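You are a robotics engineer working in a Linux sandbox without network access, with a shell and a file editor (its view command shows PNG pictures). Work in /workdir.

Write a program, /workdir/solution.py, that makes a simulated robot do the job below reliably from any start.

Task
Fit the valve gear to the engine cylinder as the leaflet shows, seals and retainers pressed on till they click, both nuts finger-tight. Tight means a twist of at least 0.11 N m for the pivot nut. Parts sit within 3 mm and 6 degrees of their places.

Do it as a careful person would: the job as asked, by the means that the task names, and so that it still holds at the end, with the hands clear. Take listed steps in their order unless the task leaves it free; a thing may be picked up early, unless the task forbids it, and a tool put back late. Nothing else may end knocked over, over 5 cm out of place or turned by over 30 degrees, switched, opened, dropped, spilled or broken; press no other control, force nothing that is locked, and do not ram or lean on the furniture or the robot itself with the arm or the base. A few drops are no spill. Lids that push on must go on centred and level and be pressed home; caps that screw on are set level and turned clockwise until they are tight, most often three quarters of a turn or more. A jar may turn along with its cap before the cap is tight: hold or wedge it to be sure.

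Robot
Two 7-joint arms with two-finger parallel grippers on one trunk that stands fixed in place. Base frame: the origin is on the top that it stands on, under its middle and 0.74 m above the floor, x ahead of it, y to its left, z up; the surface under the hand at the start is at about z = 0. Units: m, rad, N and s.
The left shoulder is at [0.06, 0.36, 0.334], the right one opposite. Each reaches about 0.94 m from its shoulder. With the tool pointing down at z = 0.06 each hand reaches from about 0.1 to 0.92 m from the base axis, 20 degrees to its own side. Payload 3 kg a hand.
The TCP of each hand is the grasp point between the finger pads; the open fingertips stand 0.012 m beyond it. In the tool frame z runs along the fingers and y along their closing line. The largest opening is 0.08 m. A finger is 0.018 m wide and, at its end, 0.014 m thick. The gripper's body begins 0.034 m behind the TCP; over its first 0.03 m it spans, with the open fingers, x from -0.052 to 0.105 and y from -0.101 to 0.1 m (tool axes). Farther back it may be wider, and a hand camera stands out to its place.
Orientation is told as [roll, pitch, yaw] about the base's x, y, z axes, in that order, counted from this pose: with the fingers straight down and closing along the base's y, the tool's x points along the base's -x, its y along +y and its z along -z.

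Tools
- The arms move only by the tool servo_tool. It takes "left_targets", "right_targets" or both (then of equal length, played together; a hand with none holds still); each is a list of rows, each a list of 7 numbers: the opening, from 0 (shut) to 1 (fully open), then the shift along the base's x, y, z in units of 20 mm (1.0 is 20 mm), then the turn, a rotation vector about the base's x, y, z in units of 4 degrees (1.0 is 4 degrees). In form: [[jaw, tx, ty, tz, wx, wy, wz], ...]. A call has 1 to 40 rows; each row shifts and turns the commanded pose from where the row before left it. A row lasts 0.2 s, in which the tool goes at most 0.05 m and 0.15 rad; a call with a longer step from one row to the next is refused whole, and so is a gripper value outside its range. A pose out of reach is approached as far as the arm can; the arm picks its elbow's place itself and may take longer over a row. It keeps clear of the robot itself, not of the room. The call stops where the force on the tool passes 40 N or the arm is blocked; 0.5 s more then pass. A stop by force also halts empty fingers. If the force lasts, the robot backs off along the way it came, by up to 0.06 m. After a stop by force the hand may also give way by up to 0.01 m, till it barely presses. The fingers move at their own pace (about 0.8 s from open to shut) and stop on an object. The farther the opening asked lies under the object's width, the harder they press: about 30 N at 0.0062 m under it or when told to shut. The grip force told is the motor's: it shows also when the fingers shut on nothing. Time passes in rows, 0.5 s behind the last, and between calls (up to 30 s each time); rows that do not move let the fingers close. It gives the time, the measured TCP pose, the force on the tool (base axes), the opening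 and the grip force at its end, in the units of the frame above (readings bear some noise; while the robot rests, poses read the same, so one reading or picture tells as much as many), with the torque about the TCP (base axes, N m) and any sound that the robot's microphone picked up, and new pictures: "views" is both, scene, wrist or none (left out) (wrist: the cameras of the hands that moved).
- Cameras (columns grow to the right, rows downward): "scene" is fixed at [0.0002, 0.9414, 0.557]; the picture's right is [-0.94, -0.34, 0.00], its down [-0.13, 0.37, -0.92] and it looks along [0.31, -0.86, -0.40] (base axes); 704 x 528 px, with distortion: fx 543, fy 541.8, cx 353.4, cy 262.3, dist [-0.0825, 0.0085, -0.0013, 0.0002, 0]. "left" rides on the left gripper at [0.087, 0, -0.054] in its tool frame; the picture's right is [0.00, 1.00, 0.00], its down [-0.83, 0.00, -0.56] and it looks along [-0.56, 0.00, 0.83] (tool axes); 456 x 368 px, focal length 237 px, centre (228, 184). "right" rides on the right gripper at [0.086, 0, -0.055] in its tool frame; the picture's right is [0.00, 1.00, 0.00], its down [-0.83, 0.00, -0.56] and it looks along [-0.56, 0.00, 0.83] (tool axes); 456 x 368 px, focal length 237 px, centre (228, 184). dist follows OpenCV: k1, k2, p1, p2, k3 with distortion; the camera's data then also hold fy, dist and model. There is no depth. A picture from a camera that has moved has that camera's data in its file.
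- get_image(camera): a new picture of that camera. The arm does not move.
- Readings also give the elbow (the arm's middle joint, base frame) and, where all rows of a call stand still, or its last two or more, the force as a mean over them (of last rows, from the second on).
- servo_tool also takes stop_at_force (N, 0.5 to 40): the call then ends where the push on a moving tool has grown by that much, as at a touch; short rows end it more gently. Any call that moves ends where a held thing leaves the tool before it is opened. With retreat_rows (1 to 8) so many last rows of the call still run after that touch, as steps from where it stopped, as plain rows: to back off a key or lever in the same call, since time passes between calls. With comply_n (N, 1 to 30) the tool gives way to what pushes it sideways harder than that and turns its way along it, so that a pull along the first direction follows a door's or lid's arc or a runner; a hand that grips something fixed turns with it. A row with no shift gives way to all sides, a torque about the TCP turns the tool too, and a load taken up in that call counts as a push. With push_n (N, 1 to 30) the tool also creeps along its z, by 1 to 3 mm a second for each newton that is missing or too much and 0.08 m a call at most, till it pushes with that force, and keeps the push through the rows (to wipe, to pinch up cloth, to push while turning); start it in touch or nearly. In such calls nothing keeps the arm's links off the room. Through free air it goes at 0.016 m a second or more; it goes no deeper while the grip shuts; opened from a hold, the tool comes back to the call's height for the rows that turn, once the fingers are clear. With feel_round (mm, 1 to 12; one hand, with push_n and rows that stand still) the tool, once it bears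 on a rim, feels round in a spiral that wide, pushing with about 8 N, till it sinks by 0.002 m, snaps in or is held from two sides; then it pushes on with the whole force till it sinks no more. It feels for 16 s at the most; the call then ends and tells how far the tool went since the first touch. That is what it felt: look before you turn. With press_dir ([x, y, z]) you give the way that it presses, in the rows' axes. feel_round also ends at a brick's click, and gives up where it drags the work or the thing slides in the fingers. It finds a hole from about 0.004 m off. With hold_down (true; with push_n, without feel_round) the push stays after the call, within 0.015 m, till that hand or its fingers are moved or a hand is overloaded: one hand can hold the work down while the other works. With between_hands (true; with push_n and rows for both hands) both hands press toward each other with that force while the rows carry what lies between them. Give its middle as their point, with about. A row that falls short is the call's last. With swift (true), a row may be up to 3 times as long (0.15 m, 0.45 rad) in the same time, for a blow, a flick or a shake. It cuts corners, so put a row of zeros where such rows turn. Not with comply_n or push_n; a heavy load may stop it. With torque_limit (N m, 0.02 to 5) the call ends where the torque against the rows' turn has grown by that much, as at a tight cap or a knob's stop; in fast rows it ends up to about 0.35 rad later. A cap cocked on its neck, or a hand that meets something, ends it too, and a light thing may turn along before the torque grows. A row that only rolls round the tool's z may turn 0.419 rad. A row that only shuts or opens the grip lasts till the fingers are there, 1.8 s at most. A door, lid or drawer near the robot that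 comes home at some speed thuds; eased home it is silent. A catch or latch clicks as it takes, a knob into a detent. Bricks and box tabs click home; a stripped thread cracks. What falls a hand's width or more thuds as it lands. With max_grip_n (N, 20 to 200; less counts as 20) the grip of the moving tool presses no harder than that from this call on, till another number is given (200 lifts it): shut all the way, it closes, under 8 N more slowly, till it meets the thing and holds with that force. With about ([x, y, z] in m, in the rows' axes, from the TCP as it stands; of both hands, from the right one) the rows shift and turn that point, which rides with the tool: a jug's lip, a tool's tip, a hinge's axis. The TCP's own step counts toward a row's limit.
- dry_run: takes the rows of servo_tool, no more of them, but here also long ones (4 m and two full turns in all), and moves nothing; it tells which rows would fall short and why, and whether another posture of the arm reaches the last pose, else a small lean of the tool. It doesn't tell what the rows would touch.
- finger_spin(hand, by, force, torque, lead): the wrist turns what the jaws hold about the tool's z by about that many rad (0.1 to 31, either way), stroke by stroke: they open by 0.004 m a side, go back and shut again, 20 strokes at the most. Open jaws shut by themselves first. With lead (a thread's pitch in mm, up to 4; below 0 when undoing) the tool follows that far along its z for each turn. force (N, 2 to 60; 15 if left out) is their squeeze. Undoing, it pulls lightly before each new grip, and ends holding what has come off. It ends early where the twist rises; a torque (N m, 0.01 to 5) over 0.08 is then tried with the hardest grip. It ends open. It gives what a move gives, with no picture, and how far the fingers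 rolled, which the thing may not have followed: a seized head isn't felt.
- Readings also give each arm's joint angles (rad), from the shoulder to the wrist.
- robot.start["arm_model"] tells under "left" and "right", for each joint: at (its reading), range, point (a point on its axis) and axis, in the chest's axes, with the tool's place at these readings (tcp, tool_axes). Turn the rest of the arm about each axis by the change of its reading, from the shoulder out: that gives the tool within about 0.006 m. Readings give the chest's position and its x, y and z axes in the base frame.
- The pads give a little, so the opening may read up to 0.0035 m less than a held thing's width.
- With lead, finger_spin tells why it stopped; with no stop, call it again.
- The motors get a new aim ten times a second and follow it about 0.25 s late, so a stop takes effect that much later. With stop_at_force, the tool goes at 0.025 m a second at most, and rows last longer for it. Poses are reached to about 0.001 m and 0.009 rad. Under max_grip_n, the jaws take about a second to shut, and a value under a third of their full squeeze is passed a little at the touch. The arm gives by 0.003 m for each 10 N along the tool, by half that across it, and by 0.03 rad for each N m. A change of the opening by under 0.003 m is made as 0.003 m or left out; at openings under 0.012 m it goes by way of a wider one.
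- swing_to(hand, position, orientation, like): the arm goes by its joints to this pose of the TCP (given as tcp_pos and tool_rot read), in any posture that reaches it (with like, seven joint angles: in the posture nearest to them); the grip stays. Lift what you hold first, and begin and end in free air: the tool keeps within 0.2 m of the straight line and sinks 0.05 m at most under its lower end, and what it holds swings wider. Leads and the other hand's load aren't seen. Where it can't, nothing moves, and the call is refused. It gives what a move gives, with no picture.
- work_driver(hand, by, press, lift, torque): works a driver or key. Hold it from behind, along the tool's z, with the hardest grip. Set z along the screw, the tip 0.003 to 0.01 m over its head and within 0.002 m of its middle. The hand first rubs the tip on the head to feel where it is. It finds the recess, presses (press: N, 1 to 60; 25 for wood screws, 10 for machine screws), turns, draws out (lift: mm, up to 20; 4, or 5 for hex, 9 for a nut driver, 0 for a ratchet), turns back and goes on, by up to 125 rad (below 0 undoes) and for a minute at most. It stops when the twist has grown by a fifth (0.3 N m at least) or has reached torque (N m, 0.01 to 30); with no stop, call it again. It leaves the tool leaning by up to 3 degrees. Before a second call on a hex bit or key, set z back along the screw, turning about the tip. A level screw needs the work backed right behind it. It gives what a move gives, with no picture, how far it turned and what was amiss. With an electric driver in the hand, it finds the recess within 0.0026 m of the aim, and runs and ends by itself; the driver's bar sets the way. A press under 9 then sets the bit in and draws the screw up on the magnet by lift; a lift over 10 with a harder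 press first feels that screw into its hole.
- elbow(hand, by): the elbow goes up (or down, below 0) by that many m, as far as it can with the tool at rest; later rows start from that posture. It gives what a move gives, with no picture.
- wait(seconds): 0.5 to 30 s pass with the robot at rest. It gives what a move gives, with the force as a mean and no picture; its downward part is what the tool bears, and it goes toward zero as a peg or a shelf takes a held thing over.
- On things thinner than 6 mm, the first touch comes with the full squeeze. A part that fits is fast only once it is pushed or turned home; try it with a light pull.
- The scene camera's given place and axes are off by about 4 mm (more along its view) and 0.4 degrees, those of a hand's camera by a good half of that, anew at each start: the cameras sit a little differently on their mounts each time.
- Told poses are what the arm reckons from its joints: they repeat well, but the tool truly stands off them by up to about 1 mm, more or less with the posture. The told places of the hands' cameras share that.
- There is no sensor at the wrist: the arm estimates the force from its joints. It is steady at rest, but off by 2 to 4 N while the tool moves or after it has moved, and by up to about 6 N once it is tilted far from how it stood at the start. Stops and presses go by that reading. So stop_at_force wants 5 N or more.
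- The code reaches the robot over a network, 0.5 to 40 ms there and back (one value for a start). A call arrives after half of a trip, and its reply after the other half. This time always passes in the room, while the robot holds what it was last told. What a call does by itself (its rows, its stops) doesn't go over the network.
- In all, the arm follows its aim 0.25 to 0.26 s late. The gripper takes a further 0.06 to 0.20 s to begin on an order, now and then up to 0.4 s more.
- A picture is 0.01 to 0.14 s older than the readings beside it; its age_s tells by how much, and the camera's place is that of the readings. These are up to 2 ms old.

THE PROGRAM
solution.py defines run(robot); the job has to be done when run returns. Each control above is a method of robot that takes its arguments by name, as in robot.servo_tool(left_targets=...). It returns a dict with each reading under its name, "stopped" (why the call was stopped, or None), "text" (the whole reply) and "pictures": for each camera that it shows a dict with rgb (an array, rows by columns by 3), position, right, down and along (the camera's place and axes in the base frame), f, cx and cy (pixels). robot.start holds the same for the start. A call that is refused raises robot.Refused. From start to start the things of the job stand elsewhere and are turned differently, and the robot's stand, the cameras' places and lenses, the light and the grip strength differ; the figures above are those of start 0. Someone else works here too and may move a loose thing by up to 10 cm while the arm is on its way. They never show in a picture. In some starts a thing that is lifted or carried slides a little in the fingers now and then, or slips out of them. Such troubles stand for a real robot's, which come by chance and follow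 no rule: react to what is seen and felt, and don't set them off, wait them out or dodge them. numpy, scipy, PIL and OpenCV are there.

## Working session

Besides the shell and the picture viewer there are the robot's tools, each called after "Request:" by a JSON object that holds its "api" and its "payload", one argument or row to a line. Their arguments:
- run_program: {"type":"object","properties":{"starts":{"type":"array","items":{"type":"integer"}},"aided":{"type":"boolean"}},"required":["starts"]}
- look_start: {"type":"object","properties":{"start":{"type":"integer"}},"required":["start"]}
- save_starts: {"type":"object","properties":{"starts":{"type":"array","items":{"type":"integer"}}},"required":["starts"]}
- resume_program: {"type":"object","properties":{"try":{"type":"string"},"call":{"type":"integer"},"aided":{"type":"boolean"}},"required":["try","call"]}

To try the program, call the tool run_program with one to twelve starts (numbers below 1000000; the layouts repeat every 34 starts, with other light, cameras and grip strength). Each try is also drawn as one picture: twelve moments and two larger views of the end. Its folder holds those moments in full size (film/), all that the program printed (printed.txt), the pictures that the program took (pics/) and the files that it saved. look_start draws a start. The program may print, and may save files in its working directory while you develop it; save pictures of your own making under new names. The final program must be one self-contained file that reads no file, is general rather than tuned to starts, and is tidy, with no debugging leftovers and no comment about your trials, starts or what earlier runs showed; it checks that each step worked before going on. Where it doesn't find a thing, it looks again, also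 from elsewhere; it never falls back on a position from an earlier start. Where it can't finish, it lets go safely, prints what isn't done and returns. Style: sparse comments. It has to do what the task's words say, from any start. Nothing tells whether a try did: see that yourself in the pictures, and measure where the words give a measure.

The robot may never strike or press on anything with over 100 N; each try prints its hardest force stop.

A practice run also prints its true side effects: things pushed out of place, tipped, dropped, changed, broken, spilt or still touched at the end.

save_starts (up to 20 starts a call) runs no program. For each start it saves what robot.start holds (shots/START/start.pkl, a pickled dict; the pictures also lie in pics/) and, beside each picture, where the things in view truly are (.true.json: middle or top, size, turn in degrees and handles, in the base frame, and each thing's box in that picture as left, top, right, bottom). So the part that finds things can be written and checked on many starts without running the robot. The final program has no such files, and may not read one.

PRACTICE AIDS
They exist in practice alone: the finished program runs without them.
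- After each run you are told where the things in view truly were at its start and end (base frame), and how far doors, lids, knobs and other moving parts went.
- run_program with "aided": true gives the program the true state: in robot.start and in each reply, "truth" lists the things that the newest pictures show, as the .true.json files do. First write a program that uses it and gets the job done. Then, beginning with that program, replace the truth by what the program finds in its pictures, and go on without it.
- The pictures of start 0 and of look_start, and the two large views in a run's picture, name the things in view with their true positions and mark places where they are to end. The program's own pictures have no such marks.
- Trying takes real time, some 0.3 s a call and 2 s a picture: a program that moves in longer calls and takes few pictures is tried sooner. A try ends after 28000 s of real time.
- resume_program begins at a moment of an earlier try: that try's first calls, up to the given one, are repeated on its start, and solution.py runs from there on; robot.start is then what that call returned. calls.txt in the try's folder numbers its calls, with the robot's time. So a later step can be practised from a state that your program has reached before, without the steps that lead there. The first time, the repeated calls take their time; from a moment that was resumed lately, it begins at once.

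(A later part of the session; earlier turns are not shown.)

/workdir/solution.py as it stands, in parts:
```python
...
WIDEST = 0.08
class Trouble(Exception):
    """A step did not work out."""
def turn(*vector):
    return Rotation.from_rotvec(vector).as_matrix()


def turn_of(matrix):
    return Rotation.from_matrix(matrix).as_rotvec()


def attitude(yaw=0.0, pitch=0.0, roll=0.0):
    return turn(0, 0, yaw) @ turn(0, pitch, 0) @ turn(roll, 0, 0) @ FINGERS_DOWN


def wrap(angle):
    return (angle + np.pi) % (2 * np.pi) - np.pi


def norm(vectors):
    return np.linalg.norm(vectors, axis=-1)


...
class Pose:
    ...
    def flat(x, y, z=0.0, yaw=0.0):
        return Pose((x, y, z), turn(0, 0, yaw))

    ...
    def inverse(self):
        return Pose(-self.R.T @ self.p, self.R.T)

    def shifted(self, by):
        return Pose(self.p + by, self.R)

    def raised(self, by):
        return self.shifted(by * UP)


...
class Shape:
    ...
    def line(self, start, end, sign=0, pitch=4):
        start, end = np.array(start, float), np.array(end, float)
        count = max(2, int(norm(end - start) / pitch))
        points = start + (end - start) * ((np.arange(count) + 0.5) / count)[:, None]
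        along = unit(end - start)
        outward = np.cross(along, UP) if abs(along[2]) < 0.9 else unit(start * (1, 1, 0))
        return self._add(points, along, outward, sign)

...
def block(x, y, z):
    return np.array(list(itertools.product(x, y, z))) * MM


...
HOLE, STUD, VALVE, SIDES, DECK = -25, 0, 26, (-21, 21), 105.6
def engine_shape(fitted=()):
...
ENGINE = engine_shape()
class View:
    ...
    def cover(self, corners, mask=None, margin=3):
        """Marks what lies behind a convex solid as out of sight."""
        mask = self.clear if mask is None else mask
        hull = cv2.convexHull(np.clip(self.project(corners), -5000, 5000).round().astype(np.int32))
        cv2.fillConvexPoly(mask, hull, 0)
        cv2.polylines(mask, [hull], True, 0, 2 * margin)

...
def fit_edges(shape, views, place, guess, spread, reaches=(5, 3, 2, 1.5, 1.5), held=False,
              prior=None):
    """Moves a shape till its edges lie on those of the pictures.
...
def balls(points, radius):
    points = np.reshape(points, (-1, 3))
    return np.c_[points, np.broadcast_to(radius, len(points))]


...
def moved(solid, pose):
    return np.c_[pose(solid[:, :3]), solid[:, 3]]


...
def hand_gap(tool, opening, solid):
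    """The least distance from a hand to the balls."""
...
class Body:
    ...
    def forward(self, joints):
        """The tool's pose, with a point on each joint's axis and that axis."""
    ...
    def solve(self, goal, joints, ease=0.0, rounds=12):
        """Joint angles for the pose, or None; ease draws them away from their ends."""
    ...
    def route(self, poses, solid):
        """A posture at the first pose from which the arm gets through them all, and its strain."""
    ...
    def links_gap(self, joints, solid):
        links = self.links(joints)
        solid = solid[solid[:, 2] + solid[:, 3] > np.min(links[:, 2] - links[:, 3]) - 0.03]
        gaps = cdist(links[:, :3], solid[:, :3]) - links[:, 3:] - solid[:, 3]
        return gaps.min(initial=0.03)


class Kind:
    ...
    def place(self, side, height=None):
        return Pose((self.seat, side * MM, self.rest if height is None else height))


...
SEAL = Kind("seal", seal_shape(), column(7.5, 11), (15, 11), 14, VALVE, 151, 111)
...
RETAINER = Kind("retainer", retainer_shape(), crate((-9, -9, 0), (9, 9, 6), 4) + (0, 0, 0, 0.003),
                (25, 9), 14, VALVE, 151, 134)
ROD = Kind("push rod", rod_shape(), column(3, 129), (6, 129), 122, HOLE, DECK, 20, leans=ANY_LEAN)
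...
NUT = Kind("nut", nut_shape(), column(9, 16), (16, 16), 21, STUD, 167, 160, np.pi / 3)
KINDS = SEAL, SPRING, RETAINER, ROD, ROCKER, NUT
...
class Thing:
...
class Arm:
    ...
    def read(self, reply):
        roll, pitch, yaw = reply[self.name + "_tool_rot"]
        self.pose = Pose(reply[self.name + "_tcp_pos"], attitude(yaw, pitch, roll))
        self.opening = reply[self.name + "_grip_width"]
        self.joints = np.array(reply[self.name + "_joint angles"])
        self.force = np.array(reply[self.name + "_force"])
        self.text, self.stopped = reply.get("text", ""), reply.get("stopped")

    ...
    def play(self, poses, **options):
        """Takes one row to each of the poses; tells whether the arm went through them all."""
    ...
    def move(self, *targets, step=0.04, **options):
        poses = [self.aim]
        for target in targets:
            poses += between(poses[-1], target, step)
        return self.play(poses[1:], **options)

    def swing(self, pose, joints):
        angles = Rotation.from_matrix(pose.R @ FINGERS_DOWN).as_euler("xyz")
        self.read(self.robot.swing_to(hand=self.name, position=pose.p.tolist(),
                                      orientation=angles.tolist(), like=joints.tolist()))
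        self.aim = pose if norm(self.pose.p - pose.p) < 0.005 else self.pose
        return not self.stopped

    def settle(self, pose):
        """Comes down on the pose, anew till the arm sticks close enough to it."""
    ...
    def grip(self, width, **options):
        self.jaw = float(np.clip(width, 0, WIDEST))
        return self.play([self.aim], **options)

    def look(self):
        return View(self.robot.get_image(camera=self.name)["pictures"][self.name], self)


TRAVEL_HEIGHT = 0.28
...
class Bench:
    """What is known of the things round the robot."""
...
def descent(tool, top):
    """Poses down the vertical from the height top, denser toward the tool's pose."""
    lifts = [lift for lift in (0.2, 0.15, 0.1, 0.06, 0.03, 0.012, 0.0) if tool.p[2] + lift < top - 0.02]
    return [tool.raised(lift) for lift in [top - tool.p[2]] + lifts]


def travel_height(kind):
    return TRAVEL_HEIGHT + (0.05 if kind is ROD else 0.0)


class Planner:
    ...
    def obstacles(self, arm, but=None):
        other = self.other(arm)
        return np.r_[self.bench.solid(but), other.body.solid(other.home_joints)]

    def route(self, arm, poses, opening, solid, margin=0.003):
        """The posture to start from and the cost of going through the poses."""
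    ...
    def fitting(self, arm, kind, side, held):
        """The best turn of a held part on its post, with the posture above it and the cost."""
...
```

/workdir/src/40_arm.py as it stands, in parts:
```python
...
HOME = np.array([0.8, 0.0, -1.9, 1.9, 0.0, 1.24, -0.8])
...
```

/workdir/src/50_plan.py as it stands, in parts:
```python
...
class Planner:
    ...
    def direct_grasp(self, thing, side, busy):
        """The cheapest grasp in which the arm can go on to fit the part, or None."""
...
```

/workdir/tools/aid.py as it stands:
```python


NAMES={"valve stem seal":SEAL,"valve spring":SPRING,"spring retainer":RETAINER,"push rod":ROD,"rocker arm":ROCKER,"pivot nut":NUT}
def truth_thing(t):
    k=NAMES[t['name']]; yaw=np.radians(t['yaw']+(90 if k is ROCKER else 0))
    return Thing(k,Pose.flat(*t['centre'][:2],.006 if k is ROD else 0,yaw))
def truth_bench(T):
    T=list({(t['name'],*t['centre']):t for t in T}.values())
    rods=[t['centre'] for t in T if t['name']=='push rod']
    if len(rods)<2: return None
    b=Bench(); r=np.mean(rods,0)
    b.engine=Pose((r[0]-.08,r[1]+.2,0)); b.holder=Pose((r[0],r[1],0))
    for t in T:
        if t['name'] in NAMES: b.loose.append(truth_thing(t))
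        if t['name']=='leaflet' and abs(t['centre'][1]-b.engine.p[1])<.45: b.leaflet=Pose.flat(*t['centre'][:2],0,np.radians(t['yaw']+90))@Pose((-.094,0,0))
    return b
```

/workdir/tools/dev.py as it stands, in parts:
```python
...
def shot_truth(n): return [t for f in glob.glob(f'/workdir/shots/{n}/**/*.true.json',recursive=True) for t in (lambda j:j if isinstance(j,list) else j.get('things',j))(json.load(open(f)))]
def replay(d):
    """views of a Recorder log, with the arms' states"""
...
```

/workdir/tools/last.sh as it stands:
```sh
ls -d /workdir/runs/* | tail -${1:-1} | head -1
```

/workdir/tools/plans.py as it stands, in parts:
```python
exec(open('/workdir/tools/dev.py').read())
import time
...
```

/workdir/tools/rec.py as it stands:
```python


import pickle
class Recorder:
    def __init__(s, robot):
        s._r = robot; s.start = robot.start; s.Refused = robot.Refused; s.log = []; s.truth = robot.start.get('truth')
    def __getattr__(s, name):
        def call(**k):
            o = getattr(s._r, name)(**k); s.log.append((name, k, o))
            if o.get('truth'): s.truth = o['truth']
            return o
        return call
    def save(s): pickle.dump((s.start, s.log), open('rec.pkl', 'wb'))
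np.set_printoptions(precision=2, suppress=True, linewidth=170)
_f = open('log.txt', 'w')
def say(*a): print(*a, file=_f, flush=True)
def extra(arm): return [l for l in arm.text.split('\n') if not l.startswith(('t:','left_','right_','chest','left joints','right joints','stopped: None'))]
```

```bash
cd /workdir && cat > src/45_sight.py <<'E'


def sight_thing(thing, views, sway=0.004):
    """The pose of a thing that stands on the bench, refined, and how well each picture bears it out."""
    start, kind = thing.pose, thing.kind

    def pose(values):
        return Pose(start.p + values[:3], turn(0, 0, values[3]) @ start.R)

    spread = sway, sway, 0.001, 0.15 if kind.period else 1e-6
    fits = [fit_edges(kind.shape, views, lambda values, view: view.camera.inverse() @ pose(values),
                      (0, 0, 0, yaw), spread, (7, 5, 3, 2, 1.5, 1.5))
            for yaw in ((0, 0.35, -0.35) if kind is NUT else (0,))]
    values, support = max(fits, key=lambda fit: fit[1].sum())
    return pose(values), support


def sight_load(kind, held, view, spread):
    """The pose of a held part in the tool's frame, refined, and how well the picture bears it out."""
    camera = (view.arm.mount @ view.arm.fix).inverse()

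    def pose(values):
        return Pose.step(values) @ held

    values, support = fit_edges(kind.shape, [view], lambda values, _: camera @ pose(values),
                                np.zeros(6), spread, held=True)
    return pose(values), support[0]


def sight_engine(engine, views, fitted):
    def pose(values):
        return engine.shifted(values)

    values, support = fit_edges(engine_shape(fitted), views,
                                lambda values, view: view.camera.inverse() @ pose(values),
                                np.zeros(3), [0.0006] * 3, (3, 2, 1.5, 1.5))
    return pose(values), support


def calibrate(engine, views):
    """The camera's offset on its mount and the engine's pose, from several pictures of it."""
    values, support = fit_edges(
        ENGINE, views, lambda values, view: (view.told @ Pose.step(values)).inverse() @ Pose.flat(*values[6:]),
        np.r_[np.zeros(6), engine.p, engine.yaw], [0.003] * 3 + [0.005] * 5 + [0.003, 0.02],
        (10, 7, 5, 3, 2, 1.5, 1.5))
    return Pose.step(values), Pose.flat(*values[6:]), support
E
cat > src/60_job.py <<'E'


class Job:
    def __init__(self, robot):
        self.robot = robot
        self.arms = [Arm(robot, "left"), Arm(robot, "right")]
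        self.bench = Bench()
        self.planner = Planner(self.bench, self.arms)
        self.busy = self.arms[0]

    def free_swing(self, arm, start, end, solid):
        for share in np.linspace(0.08, 0.92, 12):
            joints = start + share * (end - start)
            tool = arm.body.forward(joints)[0]
            gaps = [hand_gap(tool, WIDEST, solid), arm.body.links_gap(joints, solid), tool.p[2] - 0.16]
            if arm.load:
                load = moved(arm.load.solid, tool)
                gaps.append(np.min(cdist(load[::3, :3], solid[:, :3]) - load[::3, 3:] - solid[:, 3]))
            if min(gaps) < 0.01:
                return False
        return True

    def travel(self, arm, pose, joints):
        """Swings the arm from free air to free air, once the other one is out of the way."""
        if arm is not self.busy:
            self.travel(self.busy, self.busy.home, HOME)
            self.busy = arm
        solid = self.planner.obstacles(arm)
        middle = (arm.joints + joints) / 2
        between_both = arm.body.forward(middle)[0]
        height = max(arm.pose.p[2], pose.p[2]) - between_both.p[2]
        detours = [arm.body.solve(between_both.raised(height + lift), middle, rounds=30)
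                   for lift in (0.03, 0.1, 0.17)] + [HOME]
        for stops in [[joints]] + [[via, joints] for via in detours if via is not None]:
            if all(self.free_swing(arm, start, end, solid) for start, end in zip([arm.joints] + stops, stops)):
                try:
                    for stop in stops:
                        if not arm.swing(pose if stop is joints else arm.body.forward(stop)[0], stop):
                            raise Trouble("the arm was stopped on its way")
                    return
                except self.robot.Refused as refusal:
                    say('refused', refusal)
                    continue
        raise Trouble("no free way for the arm")

    def calibrate(self, arm):
        engine, solid, views = self.bench.engine, self.planner.obstacles(arm), []
        arm.grip(WIDEST)
        for yaw, lean, roll in ((0, 0.5, 0), (-1, 0.1, 0), (0, 0.1, 0.3), (1, 0.1, 0), (0, 0, 0), (2, 0.1, 0), (-2, 0.1, 0)):
            for extra, back in itertools.product((0, 0.25, -0.25), (0, 0.03)):
                pose = engine @ Pose((0, 0, 0.225), attitude(yaw, lean + extra, roll))
                pose = pose.shifted(turn(0, 0, engine.yaw + yaw) @ (0.035 - back, 0, 0))
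                joints, cost = self.planner.route(arm, [pose], WIDEST, solid)
                if cost < 1.0:
                    self.travel(arm, pose, joints)
                    views.append(arm.look())
                    break
            if len(views) == 5:
                break
        arm.fix, arm.engine, support = calibrate(engine, views)
        say('calib', arm.name, arm.fix.p * 1000, turn_of(arm.fix.R) * 1000, (arm.engine.p - engine.p) * 1000, arm.engine.yaw * 1000, support)
        arm.move(arm.aim.raised(TRAVEL_HEIGHT - arm.aim.p[2]))

    def pick(self, thing, grasp):
        arm, kind, planned = grasp.arm, thing.kind, thing.pose
        arm.jaw = grasp.opening
        self.travel(arm, grasp.path[0], grasp.joints)
        views = []
        for pose in grasp.path[1:]:
            lift = pose.p[2] - grasp.tool.p[2]
            if lift < 0.03:
                break
            if abs(lift - 0.09) < 0.001 or abs(lift - 0.035) < 0.001:
                if not arm.move(thing.pose @ planned.inverse() @ pose):
                    raise Trouble("the hand met something")
                views.append(arm.look())
                thing.pose, support = sight_thing(thing, views)
                say(' see', (thing.pose.p - planned.p) * 1000, np.degrees(wrap(thing.pose.yaw - planned.yaw)), support)
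            else:
                arm.move(thing.pose @ planned.inverse() @ pose)
        tool = thing.pose @ planned.inverse() @ grasp.tool
        arm.move(tool.raised(0.008), step=0.005, stop_at_force=10)
        arm.move(tool, step=0.002, stop_at_force=10)
        views.append(arm.look())
        thing.pose, support = sight_thing(thing, views)
        slip = (arm.pose.inverse()(thing.pose.p) - grasp.held.p)
        say(' at', slip * 1000, support, arm.stopped)
        arm.grip(0)
        arm.load = Thing(kind, grasp.held.shifted(slip * (1, 0, 1)))
        arm.load.pose, support = sight_load(kind, arm.load.pose, arm.look(), (0.0007, 0.0005, 0.0002, 0.003, 0.005, 0.02))
        say(' held', arm.opening, arm.load.pose.p * 1000, turn_of(arm.load.pose.R @ grasp.held.R.T) * 1000, support, arm.text.split('gripper_force: ')[1 + 0][:5])
        self.bench.loose.remove(thing)
        if kind is ROD:
            arm.move(arm.aim.raised(0.045), step=0.01)
        arm.move(*[pose for pose in grasp.path[::-1] if pose.p[2] > arm.aim.p[2] + 0.02])

    def set_down(self, arm):
        """Stands the held part on a free spot from which it can be fitted."""
        kind, held = arm.load.kind, arm.load.pose
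        solid = self.planner.obstacles(arm)
        everything = np.r_[solid, arm.body.stand]
        low = everything[everything[:, 2] - everything[:, 3] < 0.04]
        tall = everything[(everything[:, 2] + everything[:, 3] > 0.045) & (everything[:, 2] < 0.2)]
        spots = self.bench.engine(block(range(-200, 141, 20), range(-340, 341, 20), (0,)))
        room = np.minimum(*[np.min(cdist(spots[:, :2], some[:, :2]) - some[:, 3], 1) * scale
                            for some, scale in ((low, 1 / 0.06), (tall, 1 / 0.13))])
        merit = np.minimum(room, 1.1) - 0.3 * norm(spots - arm.pose.p)
        merit -= 5 * np.maximum(0.33 - np.min([norm((spots - each.body.shoulder)[:, :2]) for each in self.arms], 0), 0)
        for spot in spots[np.argsort(-merit)[:40]]:
            for yaw in (0, 0.8, -0.8, 1.57, -1.57, np.pi):
                thing = Thing(kind, Pose.flat(*spot[:2], arm.engine.p[2], yaw))
                path = descent(thing.pose @ held.inverse(), TRAVEL_HEIGHT)
                joints, cost = self.planner.route(arm, path, arm.opening + 0.012, solid)
                if cost < 0.8 and all(self.planner.direct_grasp(thing, side, arm) for side in self.sides(kind)[:1]):
                    self.travel(arm, path[0], joints)
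                    arm.move(path[-2])
                    arm.move(path[-1].raised(-0.0005), step=0.002, stop_at_force=7)
                    arm.grip(arm.opening + 0.012)
                    arm.load = None
                    self.bench.loose.append(thing)
                    arm.move(path[-3], path[0])
                    say(' staged', spot)
                    return
        raise Trouble("no free spot on the bench")

    def sides(self, kind):
        return [side for side in SIDES if (kind, side) not in self.bench.fitted]

    def fit(self, arm, side):
        kind, engine = arm.load.kind, arm.engine
        yaw, joints, _ = self.planner.fitting(arm, kind, side, arm.load.pose)

        def tool(height):
            return engine @ kind.place(side, height) @ Pose.flat(0, 0, 0, yaw) @ arm.load.pose.inverse()

        top = tool(0).raised(travel_height(kind) - tool(0).p[2])
        self.travel(arm, top, joints)
        views = []
        for lift in (0.045, 0.012):
            arm.move(tool(kind.entry + lift))
            views.append(arm.look())
            views[-1].cover(views[-1].tool(arm.load.solid[:, :3]), margin=int(2200 * arm.load.solid[0, 3]) + 4)
        engine, support = sight_engine(engine, views, self.bench.fitted)
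        before = arm.load.pose
        arm.load.pose, held = sight_load(kind, before, views[-1], (0.0007, 0.0005, 0.0002, 0.003, 0.005, 0.02))
        say(' engine', (engine.p - arm.engine.p) * 1000, support, 'load', (arm.load.pose.p - before.p) * 1000, held)
        arm.settle(tool(kind.entry + 0.003))

        def report(what):
            foot = (engine @ kind.place(side, 0)).inverse()(arm.pose(arm.load.pose.p))
            say('  ', what, foot * 1000, arm.force, arm.opening, [line[:90] for line in extra(arm)])

        report('settled')
        offset = arm.aim.p - tool(kind.entry + 0.003).p
        if kind is NUT:
            arm.move(tool(kind.entry - 0.008).shifted(offset), step=0.001, stop_at_force=6)
            report('on')
            arm.look()
            for _ in range(3):
                arm.read(self.robot.finger_spin(hand=arm.name, by=31, force=15, torque=0.15, lead=1.25))
                report('spun')
                say(extra(arm))
                arm.aim, arm.jaw = arm.pose, arm.opening
                arm.look()
                if 'twist' in arm.text:
                    break
        else:
            arm.move(tool(kind.entry - 0.007).shifted(offset), step=0.001, stop_at_force=7)
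            report('in')
            if arm.stopped:
                arm.play([arm.aim] * 2, push_n=10, feel_round=3)
                report('felt')
                say(extra(arm))
            arm.move(arm.aim.raised(tool(kind.rest + 0.006).p[2] - arm.aim.p[2]), step=0.004, stop_at_force=12)
            report('down')
            arm.move(arm.aim.raised(tool(kind.rest - 0.006).p[2] - arm.aim.p[2]), step=0.001, stop_at_force=25 if kind in (SEAL, RETAINER) else 7)
            report('home')
            arm.look()
            arm.grip(kind.width + 0.005)
            report('open')
        arm.load = None
        self.bench.fitted.append((kind, side))
        arm.move(arm.aim.raised(0.04), step=0.01)
        arm.look()
        arm.move(top)

    def step(self, kind, side):
        for _ in range(3):
            things = [thing for thing in self.bench.loose if thing.kind is kind]
            for planning in (lambda thing: self.planner.direct_grasp(thing, side, self.busy), self.planner.any_grasp):
                plans = [(thing, planning(thing)) for thing in things]
                plans = [plan for plan in plans if plan[1]]
                if plans:
                    break
            thing, grasp = plans[0]
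            say(kind.name, side, grasp.arm.name, grasp.direct, thing.pose.p * 1000, 'lean %.2f' % np.arcsin(grasp.tool.R[2, 0]))
            self.pick(thing, grasp)
            if grasp.direct:
                return self.fit(grasp.arm, side)
            self.set_down(grasp.arm)
E
cat > /tmp/body.py <<'E'
def run(robot):
    robot=Recorder(robot); job=Job(robot); L,R=job.arms
    try:
        T=list(robot.start['truth'])
        R.swing(R.home,HOME)
        for c in((.33,.3,.5),(.33,-.05,.5)):
            P=Pose(c,attitude(0,.6)); P=P.shifted(-P.R@L.mount.p); job.travel(L,P,L.body.route([P],balls((9,9,9),0))[0]); L.look(); T+=robot.truth
        b=truth_bench(T); job.bench.__dict__.update(b.__dict__)
        say(len(b.loose))
        job.calibrate(L); job.calibrate(R)
        for kind in KINDS:
            for side in SIDES: job.step(kind,side)
        job.busy.look()
        job.travel(job.busy,job.busy.home,HOME)
    finally: robot.save()
E
cat > tools/mk.sh <<'E'
cd /workdir; cat src/*.py tools/aid.py tools/rec.py ${1:-/tmp/body.py} > solution.py; python3 -c "import ast;ast.parse(open('solution.py').read())"
E
sh tools/mk.sh
```

```text
(no output)
```

Request:
{"api": "run_program", "payload": {
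  "starts": [2],
  "aided": true
}}

```text
start 2: the program crashed; ended at 22 s after 19 calls; force stops 0; side effects: none; picture: runs/014_start2/film.png
truly, at the start (base frame, m): valve spring middle [0.205, 0.056, 0.017], turned -165.0 degrees; push rod middle [0.42, -0.096, 0.071], turned -90.0 degrees; rocker arm middle [0.233, 0.205, 0.007], turned 101.0 degrees; valve spring middle [0.382, 0.218, 0.017], turned -10.0 degrees; push rod middle [0.42, -0.144, 0.071], turned -90.0 degrees; rocker arm middle [0.299, -0.211, 0.007], turned 175.0 degrees; valve stem seal middle [0.241, 0.005, 0.006], turned 149.0 degrees; spring retainer middle [0.367, 0.262, 0.005], turned 90.0 degrees; pivot nut middle [0.25, -0.103, 0.008], turned -6.0 degrees; valve stem seal middle [0.345, 0.193, 0.006], turned -4.0 degrees; spring retainer middle [0.147, 0.225, 0.005], turned -169.0 degrees; pivot nut middle [0.318, -0.061, 0.008], turned 134.0 degrees; leaflet middle [0.609, 0.073, 0.133], turned -89.0 degrees
truly, at the end (base frame, m): valve spring middle [0.205, 0.056, 0.017], turned -165.0 degrees; push rod middle [0.42, -0.096, 0.071], turned -90.0 degrees; rocker arm middle [0.233, 0.205, 0.007], turned 101.0 degrees; valve spring middle [0.382, 0.218, 0.017], turned -10.0 degrees; push rod middle [0.42, -0.144, 0.071], turned -90.0 degrees; rocker arm middle [0.299, -0.211, 0.007], turned 175.0 degrees; valve stem seal middle [0.241, 0.005, 0.006], turned 149.0 degrees; spring retainer middle [0.367, 0.262, 0.005], turned 90.0 degrees; pivot nut middle [0.25, -0.103, 0.008], turned -6.0 degrees; valve stem seal middle [0.345, 0.193, 0.006], turned -4.0 degrees; spring retainer middle [0.147, 0.225, 0.005], turned -169.0 degrees; pivot nut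 middle [0.318, -0.061, 0.008], turned 134.0 degrees; gear cover middle [0.395, -0.85, 0.023], turned -90.0 degrees; cluster gear middle [0.265, -0.81, 0.016], turned -90.0 degrees; gear case middle [0.295, -0.65, 0.036], turned -90.0 degrees
Traceback (most recent call last):
  File "solution.py", line 1131, in run
    job.calibrate(L); job.calibrate(R)
                      ~~~~~~~~~~~~~^^^
  File "solution.py", line 943, in calibrate
    self.travel(arm, pose, joints)
    ~~~~~~~~~~~^^^^^^^^^^^^^^^^^^^
  File "solution.py", line 932, in travel
    raise Trouble("no free way for the arm")
<run_path>.Trouble: no free way for the arm
```

```bash
cd /workdir && cat $(tools/last.sh)/log.txt | cut -c1-260
```

```text
12
calib left [-0.18 -0.58  3.38] [-3.35 -0.77 -0.98] [ 0.22 -0.56  0.36] -0.06402445394626377 [0.68 0.73 0.76 0.79 0.77]
```

```bash
cd /workdir && cat > /tmp/t.py <<'E'
exec(open('/workdir/tools/dev.py').read())
arms,V,log=replay('/workdir/runs/014_start2'); L,R=arms['left'],arms['right']
for q in ([.8,0,-1.9,1.9,0,1.24,-.8],[.8,-.3,-1.7,2.1,-.3,1.0,-.8],[.8,0,-1.9,2.0,0,.85,-.8],[.8,0.,-1.9,1.9,0,.9,-.8]):
    t,p,l=L.body.forward(np.array(q)); print(t.p,t.R[:,2],p[3],p[4])
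b=truth_bench(shot_truth(2)); P=Planner(b,[L,R]); sol=P.obstacles(R)
pose=(b.engine@Pose((0.035,0,.225),attitude(0,.5))); q,c=P.route(R,[pose],.08,sol); print(q,c,R.joints,L.joints)
for s in np.linspace(0,1,13):
    j=R.joints+s*(q-R.joints); t=R.body.forward(j)[0]; print(t.p,'%.3f %.3f'%(hand_gap(t,.08,sol),R.body.links_gap(j,sol)))
E
python3 /tmp/t.py
```

```text
[0.31 0.86 0.4 ] [ 0.  0. -1.] [0.1  0.43 0.65] [0.27 0.78 0.6 ]
[0.38 0.81 0.3 ] [ 0.05 -0.01 -1.  ] [0.05 0.49 0.63] [0.31 0.76 0.5 ]
[0.34 0.9  0.39] [ 0.13  0.26 -0.96] [0.1  0.43 0.65] [0.27 0.78 0.57]
[0.34 0.92 0.44] [ 0.15  0.3  -0.94] [0.1  0.43 0.65] [0.27 0.78 0.6 ]
[ 2.79 -1.12 -1.65  1.92 -0.66  1.41  1.4 ] 1.0879037073027316 [-0.34  0.   -0.76  1.9   0.    1.24 -0.8 ] [ 0.55  0.02 -1.66  1.9   0.03  1.24 -0.82]
[ 0.31 -0.86  0.4 ] 0.030 0.030
[ 0.39 -0.81  0.43] 0.030 0.030
[ 0.45 -0.75  0.45] 0.030 0.030
[ 0.49 -0.68  0.47] 0.030 0.030
[ 0.53 -0.61  0.48] 0.030 0.030
[ 0.56 -0.54  0.47] 0.030 0.030
[ 0.59 -0.46  0.46] 0.030 0.030
[ 0.6  -0.37  0.44] 0.030 0.030
[ 0.6  -0.28  0.41] 0.030 0.030
[ 0.58 -0.18  0.37] 0.030 0.030
[ 0.54 -0.09  0.33] 0.030 0.030
[0.47 0.   0.28] 0.030 0.030
[0.38 0.08 0.23] 0.030 0.030
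```

```bash
cd /workdir && wc -l src/*.py tools/* && cat src/10_geom.py src/20_shape.py src/25_models.py
```

```text
   83 src/10_geom.py
   99 src/20_shape.py
   30 src/25_models.py
  128 src/30_view.py
  166 src/35_body.py
   95 src/37_parts.py
   71 src/40_arm.py
   46 src/45_sight.py
  170 src/50_plan.py
  200 src/60_job.py
   16 tools/aid.py
   22 tools/ba0.py
   42 tools/base.py
   52 tools/dev.py
   61 tools/dims.py
    1 tools/last.sh
    8 tools/lay.py
   21 tools/lay2.py
    1 tools/mk.sh
   11 tools/mont.py
   36 tools/ov0.py
   20 tools/plans.py
   17 tools/rec.py
   21 tools/sheet.py
 1417 total
"""Fits seals, springs, retainers, push rods, rocker arms and nuts to the engine cylinder."""
import functools
import itertools

import cv2
import numpy as np
from scipy import ndimage
from scipy.spatial.distance import cdist
from scipy.spatial.transform import Rotation

MM = 0.001
UP = np.array([0.0, 0.0, 1.0])
FINGERS_DOWN = np.diag([-1.0, 1.0, -1.0])
WIDEST = 0.08


class Trouble(Exception):
    """A step did not work out."""


def turn(*vector):
    return Rotation.from_rotvec(vector).as_matrix()


def turn_of(matrix):
    return Rotation.from_matrix(matrix).as_rotvec()


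def attitude(yaw=0.0, pitch=0.0, roll=0.0):
    return turn(0, 0, yaw) @ turn(0, pitch, 0) @ turn(roll, 0, 0) @ FINGERS_DOWN


def wrap(angle):
    return (angle + np.pi) % (2 * np.pi) - np.pi


def norm(vectors):
    return np.linalg.norm(vectors, axis=-1)


def unit(vectors):
    return vectors / np.maximum(norm(vectors), 1e-12)[..., None]


class Pose:
    def __init__(self, place=(0, 0, 0), axes=np.eye(3)):
        self.p, self.R = np.array(place, float), np.array(axes, float)

    @staticmethod
    def flat(x, y, z=0.0, yaw=0.0):
        return Pose((x, y, z), turn(0, 0, yaw))

    @staticmethod
    def step(six):
        return Pose(six[:3], turn(*six[3:6]))

    @property
    def yaw(self):
        return np.arctan2(self.R[1, 0], self.R[0, 0])

    def __matmul__(self, other):
        return Pose(self(other.p), self.R @ other.R)

    def __call__(self, points):
        return np.asarray(points) @ self.R.T + self.p

    def inverse(self):
        return Pose(-self.R.T @ self.p, self.R.T)

    def shifted(self, by):
        return Pose(self.p + by, self.R)

    def raised(self, by):
        return self.shifted(by * UP)


def between(start, end, step=0.04, swing=0.12):
    shift, twist = end.p - start.p, turn_of(end.R @ start.R.T)
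    count = int(max(1, np.ceil(norm(shift) / step), np.ceil(norm(twist) / swing)))
    return [Pose(start.p + share * shift, turn(*share * twist) @ start.R)
            for share in np.arange(1, count + 1) / count]


class Shape:
    """The visible edges of a rigid thing, built from sizes in mm.

    An edge's sign is +1 where its outer side is the brighter one, 0 where that is open.
    """

    def __init__(self):
        self.fixed, self.walls, self.posts, self.prisms = [], [], [], []

    def _add(self, points, along, outward, sign):
        columns = np.broadcast_arrays(np.array(points) * MM, along, outward)
        self.fixed.append(np.c_[np.hstack(columns), np.full(len(points), sign)])
        return self

    def ring(self, x, y, z, radius, sign=0):
        angle = np.linspace(0, 2 * np.pi, int(np.clip(4 * radius, 16, 40)), endpoint=False)
        outward = np.c_[np.cos(angle), np.sin(angle), 0 * angle]
        return self._add(radius * outward + (x, y, z), np.cross(UP, outward), outward, sign)

    def line(self, start, end, sign=0, pitch=4):
        start, end = np.array(start, float), np.array(end, float)
        count = max(2, int(norm(end - start) / pitch))
        points = start + (end - start) * ((np.arange(count) + 0.5) / count)[:, None]
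        along = unit(end - start)
        outward = np.cross(along, UP) if abs(along[2]) < 0.9 else unit(start * (1, 1, 0))
        return self._add(points, along, outward, sign)

    def outline(self, corners, z, sign=0, pitch=4, skip=0.0):
        """Corners go anticlockwise; skip leaves out that much at each one."""
        corners = np.c_[corners, np.full(len(corners), z)]
        for start, end in zip(corners, np.roll(corners, -1, 0)):
            gap = skip * unit(end - start)
            self.line(start + gap, end - gap, sign, pitch)
        return self

    def wall(self, x, y, low, high, radius, sign=0, pitch=2.5):
        for z in np.linspace(low, high, max(2, int((high - low) / pitch))):
            self.walls.append([x * MM, y * MM, z * MM, radius * MM, sign])
        return self

    def post(self, x, y, low, high, radius):
        self.posts.append(np.array([x, y, low + 0.3, high - 0.3, radius - 0.3]) * MM)
        return self

    def prism(self, corners, low, high):
        corners = np.c_[corners, np.full(len(corners), low)] * MM
        normals = np.r_[unit(np.cross(np.roll(corners, -1, 0) - corners, UP)), [UP, -UP]]
        levels = np.r_[np.sum(normals[:-2] * corners, 1), high * MM, -low * MM]
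        self.prisms.append((normals, levels - 0.3 * MM))
        return self

    def shade(self, other, offset):
        """Lets another shape, standing at the offset, hide this one's edges."""
        x, y, z = offset
        self.posts += [post + (x, y, z, z, 2 * MM) for post in other.posts]
        self.prisms += [(normals, levels + normals @ offset + 2 * MM) for normals, levels in other.prisms]

    def hides(self, points, eye):
        rays = eye - points
        rays[np.abs(rays) < 1e-9] = 1e-9
        hidden = np.zeros(len(points), bool)
        for x, y, low, high, radius in self.posts:
            offset = points[:, :2] - (x, y)
            a = np.sum(rays[:, :2] ** 2, 1)
            b = np.sum(offset * rays[:, :2], 1)
            root = b * b - a * (np.sum(offset ** 2, 1) - radius ** 2)
            half = np.sqrt(np.maximum(root, 0))
            ends = (np.array([[low], [high]]) - points[:, 2]) / rays[:, 2]
            enter = np.maximum((-b - half) / a, ends.min(0))
            leave = np.minimum((-b + half) / a, ends.max(0))
            hidden |= (leave > np.maximum(enter, 0) + 1e-4) & (enter < 1)
        for normals, levels in self.prisms:
            slopes = rays @ normals.T + 1e-12
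            ends = (levels - points @ normals.T) / slopes
            enter = np.where(slopes < 0, ends, -np.inf).max(1)
            leave = np.where(slopes > 0, ends, np.inf).min(1)
            hidden |= (leave > np.maximum(enter, 0) + 1e-4) & (enter < 1)
        return hidden

    def edges(self, eye):
        """Rows of point, tangent, outward direction and sign, as seen from the eye."""
        rows = list(self.fixed)
        if self.walls:
            walls = np.array(self.walls)
            toward = (eye - walls[:, :3]) * (1, 1, 0)
            cosine = np.minimum(walls[:, 3] / norm(toward), 1)[:, None]
            toward = unit(toward)
            for side in (1, -1):
                outward = cosine * toward + side * np.sqrt(1 - cosine ** 2) * np.cross(UP, toward)
                points = walls[:, :3] + walls[:, 3:4] * outward
                rows.append(np.c_[points, np.tile(UP, (len(walls), 1)), outward, walls[:, 4]])
        rows = np.vstack(rows)
        return rows[~self.hides(rows[:, :3], eye)]


def rectangle(x0, x1, half_width):
    return [(x1, -half_width), (x1, half_width), (x0, half_width), (x0, -half_width)]


def block(x, y, z):
    return np.array(list(itertools.product(x, y, z))) * MM


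# One finger from its pad outward, in the tool's frame.
FINGER = [block((-9, 9), (-0.5, 14), (-7, 12)),
          np.r_[block((-9, 9), (7, 15), (-5,)), block((-11, 11), (14, 27), (-26,))],
          block((-11, 11), (4, 27), (-45, -26))]

# The engine's frame stands on the bench under its middle, with x toward the valves (mm).
HOLE, STUD, VALVE, SIDES, DECK = -25, 0, 26, (-21, 21), 105.6


def engine_shape(fitted=()):
    shape = Shape().outline(rectangle(-65, 65, 70), 4.6, 1, 6, 3)
    shape.prism(rectangle(-48, 48, 49), 11, 100).prism(rectangle(-20, 57, 57), 20, 95)
    for y in SIDES:
        shape.ring(HOLE, y, 103.3, 3.44, 1).ring(HOLE, y, DECK, 5.45)
        shape.ring(STUD, y, DECK, 5.4, 1).wall(STUD, y, 108, 148, 5.4, 1)
        shape.wall(STUD, y, 153, 165, 3.92, 1).ring(STUD, y, 165.8, 3.92, 1)
        shape.ring(VALVE, y, DECK, 7.73).ring(VALVE, y, 110.2, 7.73)
        shape.wall(VALVE, y, 113, 148, 3.24).ring(VALVE, y, 149.4, 3.24)
        shape.post(STUD, y, 100, 150.1, 5.4).post(STUD, y, 100, 165.8, 3.92)
        shape.post(VALVE, y, 100, 110.2, 7.73).post(VALVE, y, 100, 149.4, 3.24)
    for kind, side in fitted:
        shape.shade(kind.shape, kind.place(side).p)
    return shape


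ENGINE = engine_shape()
```

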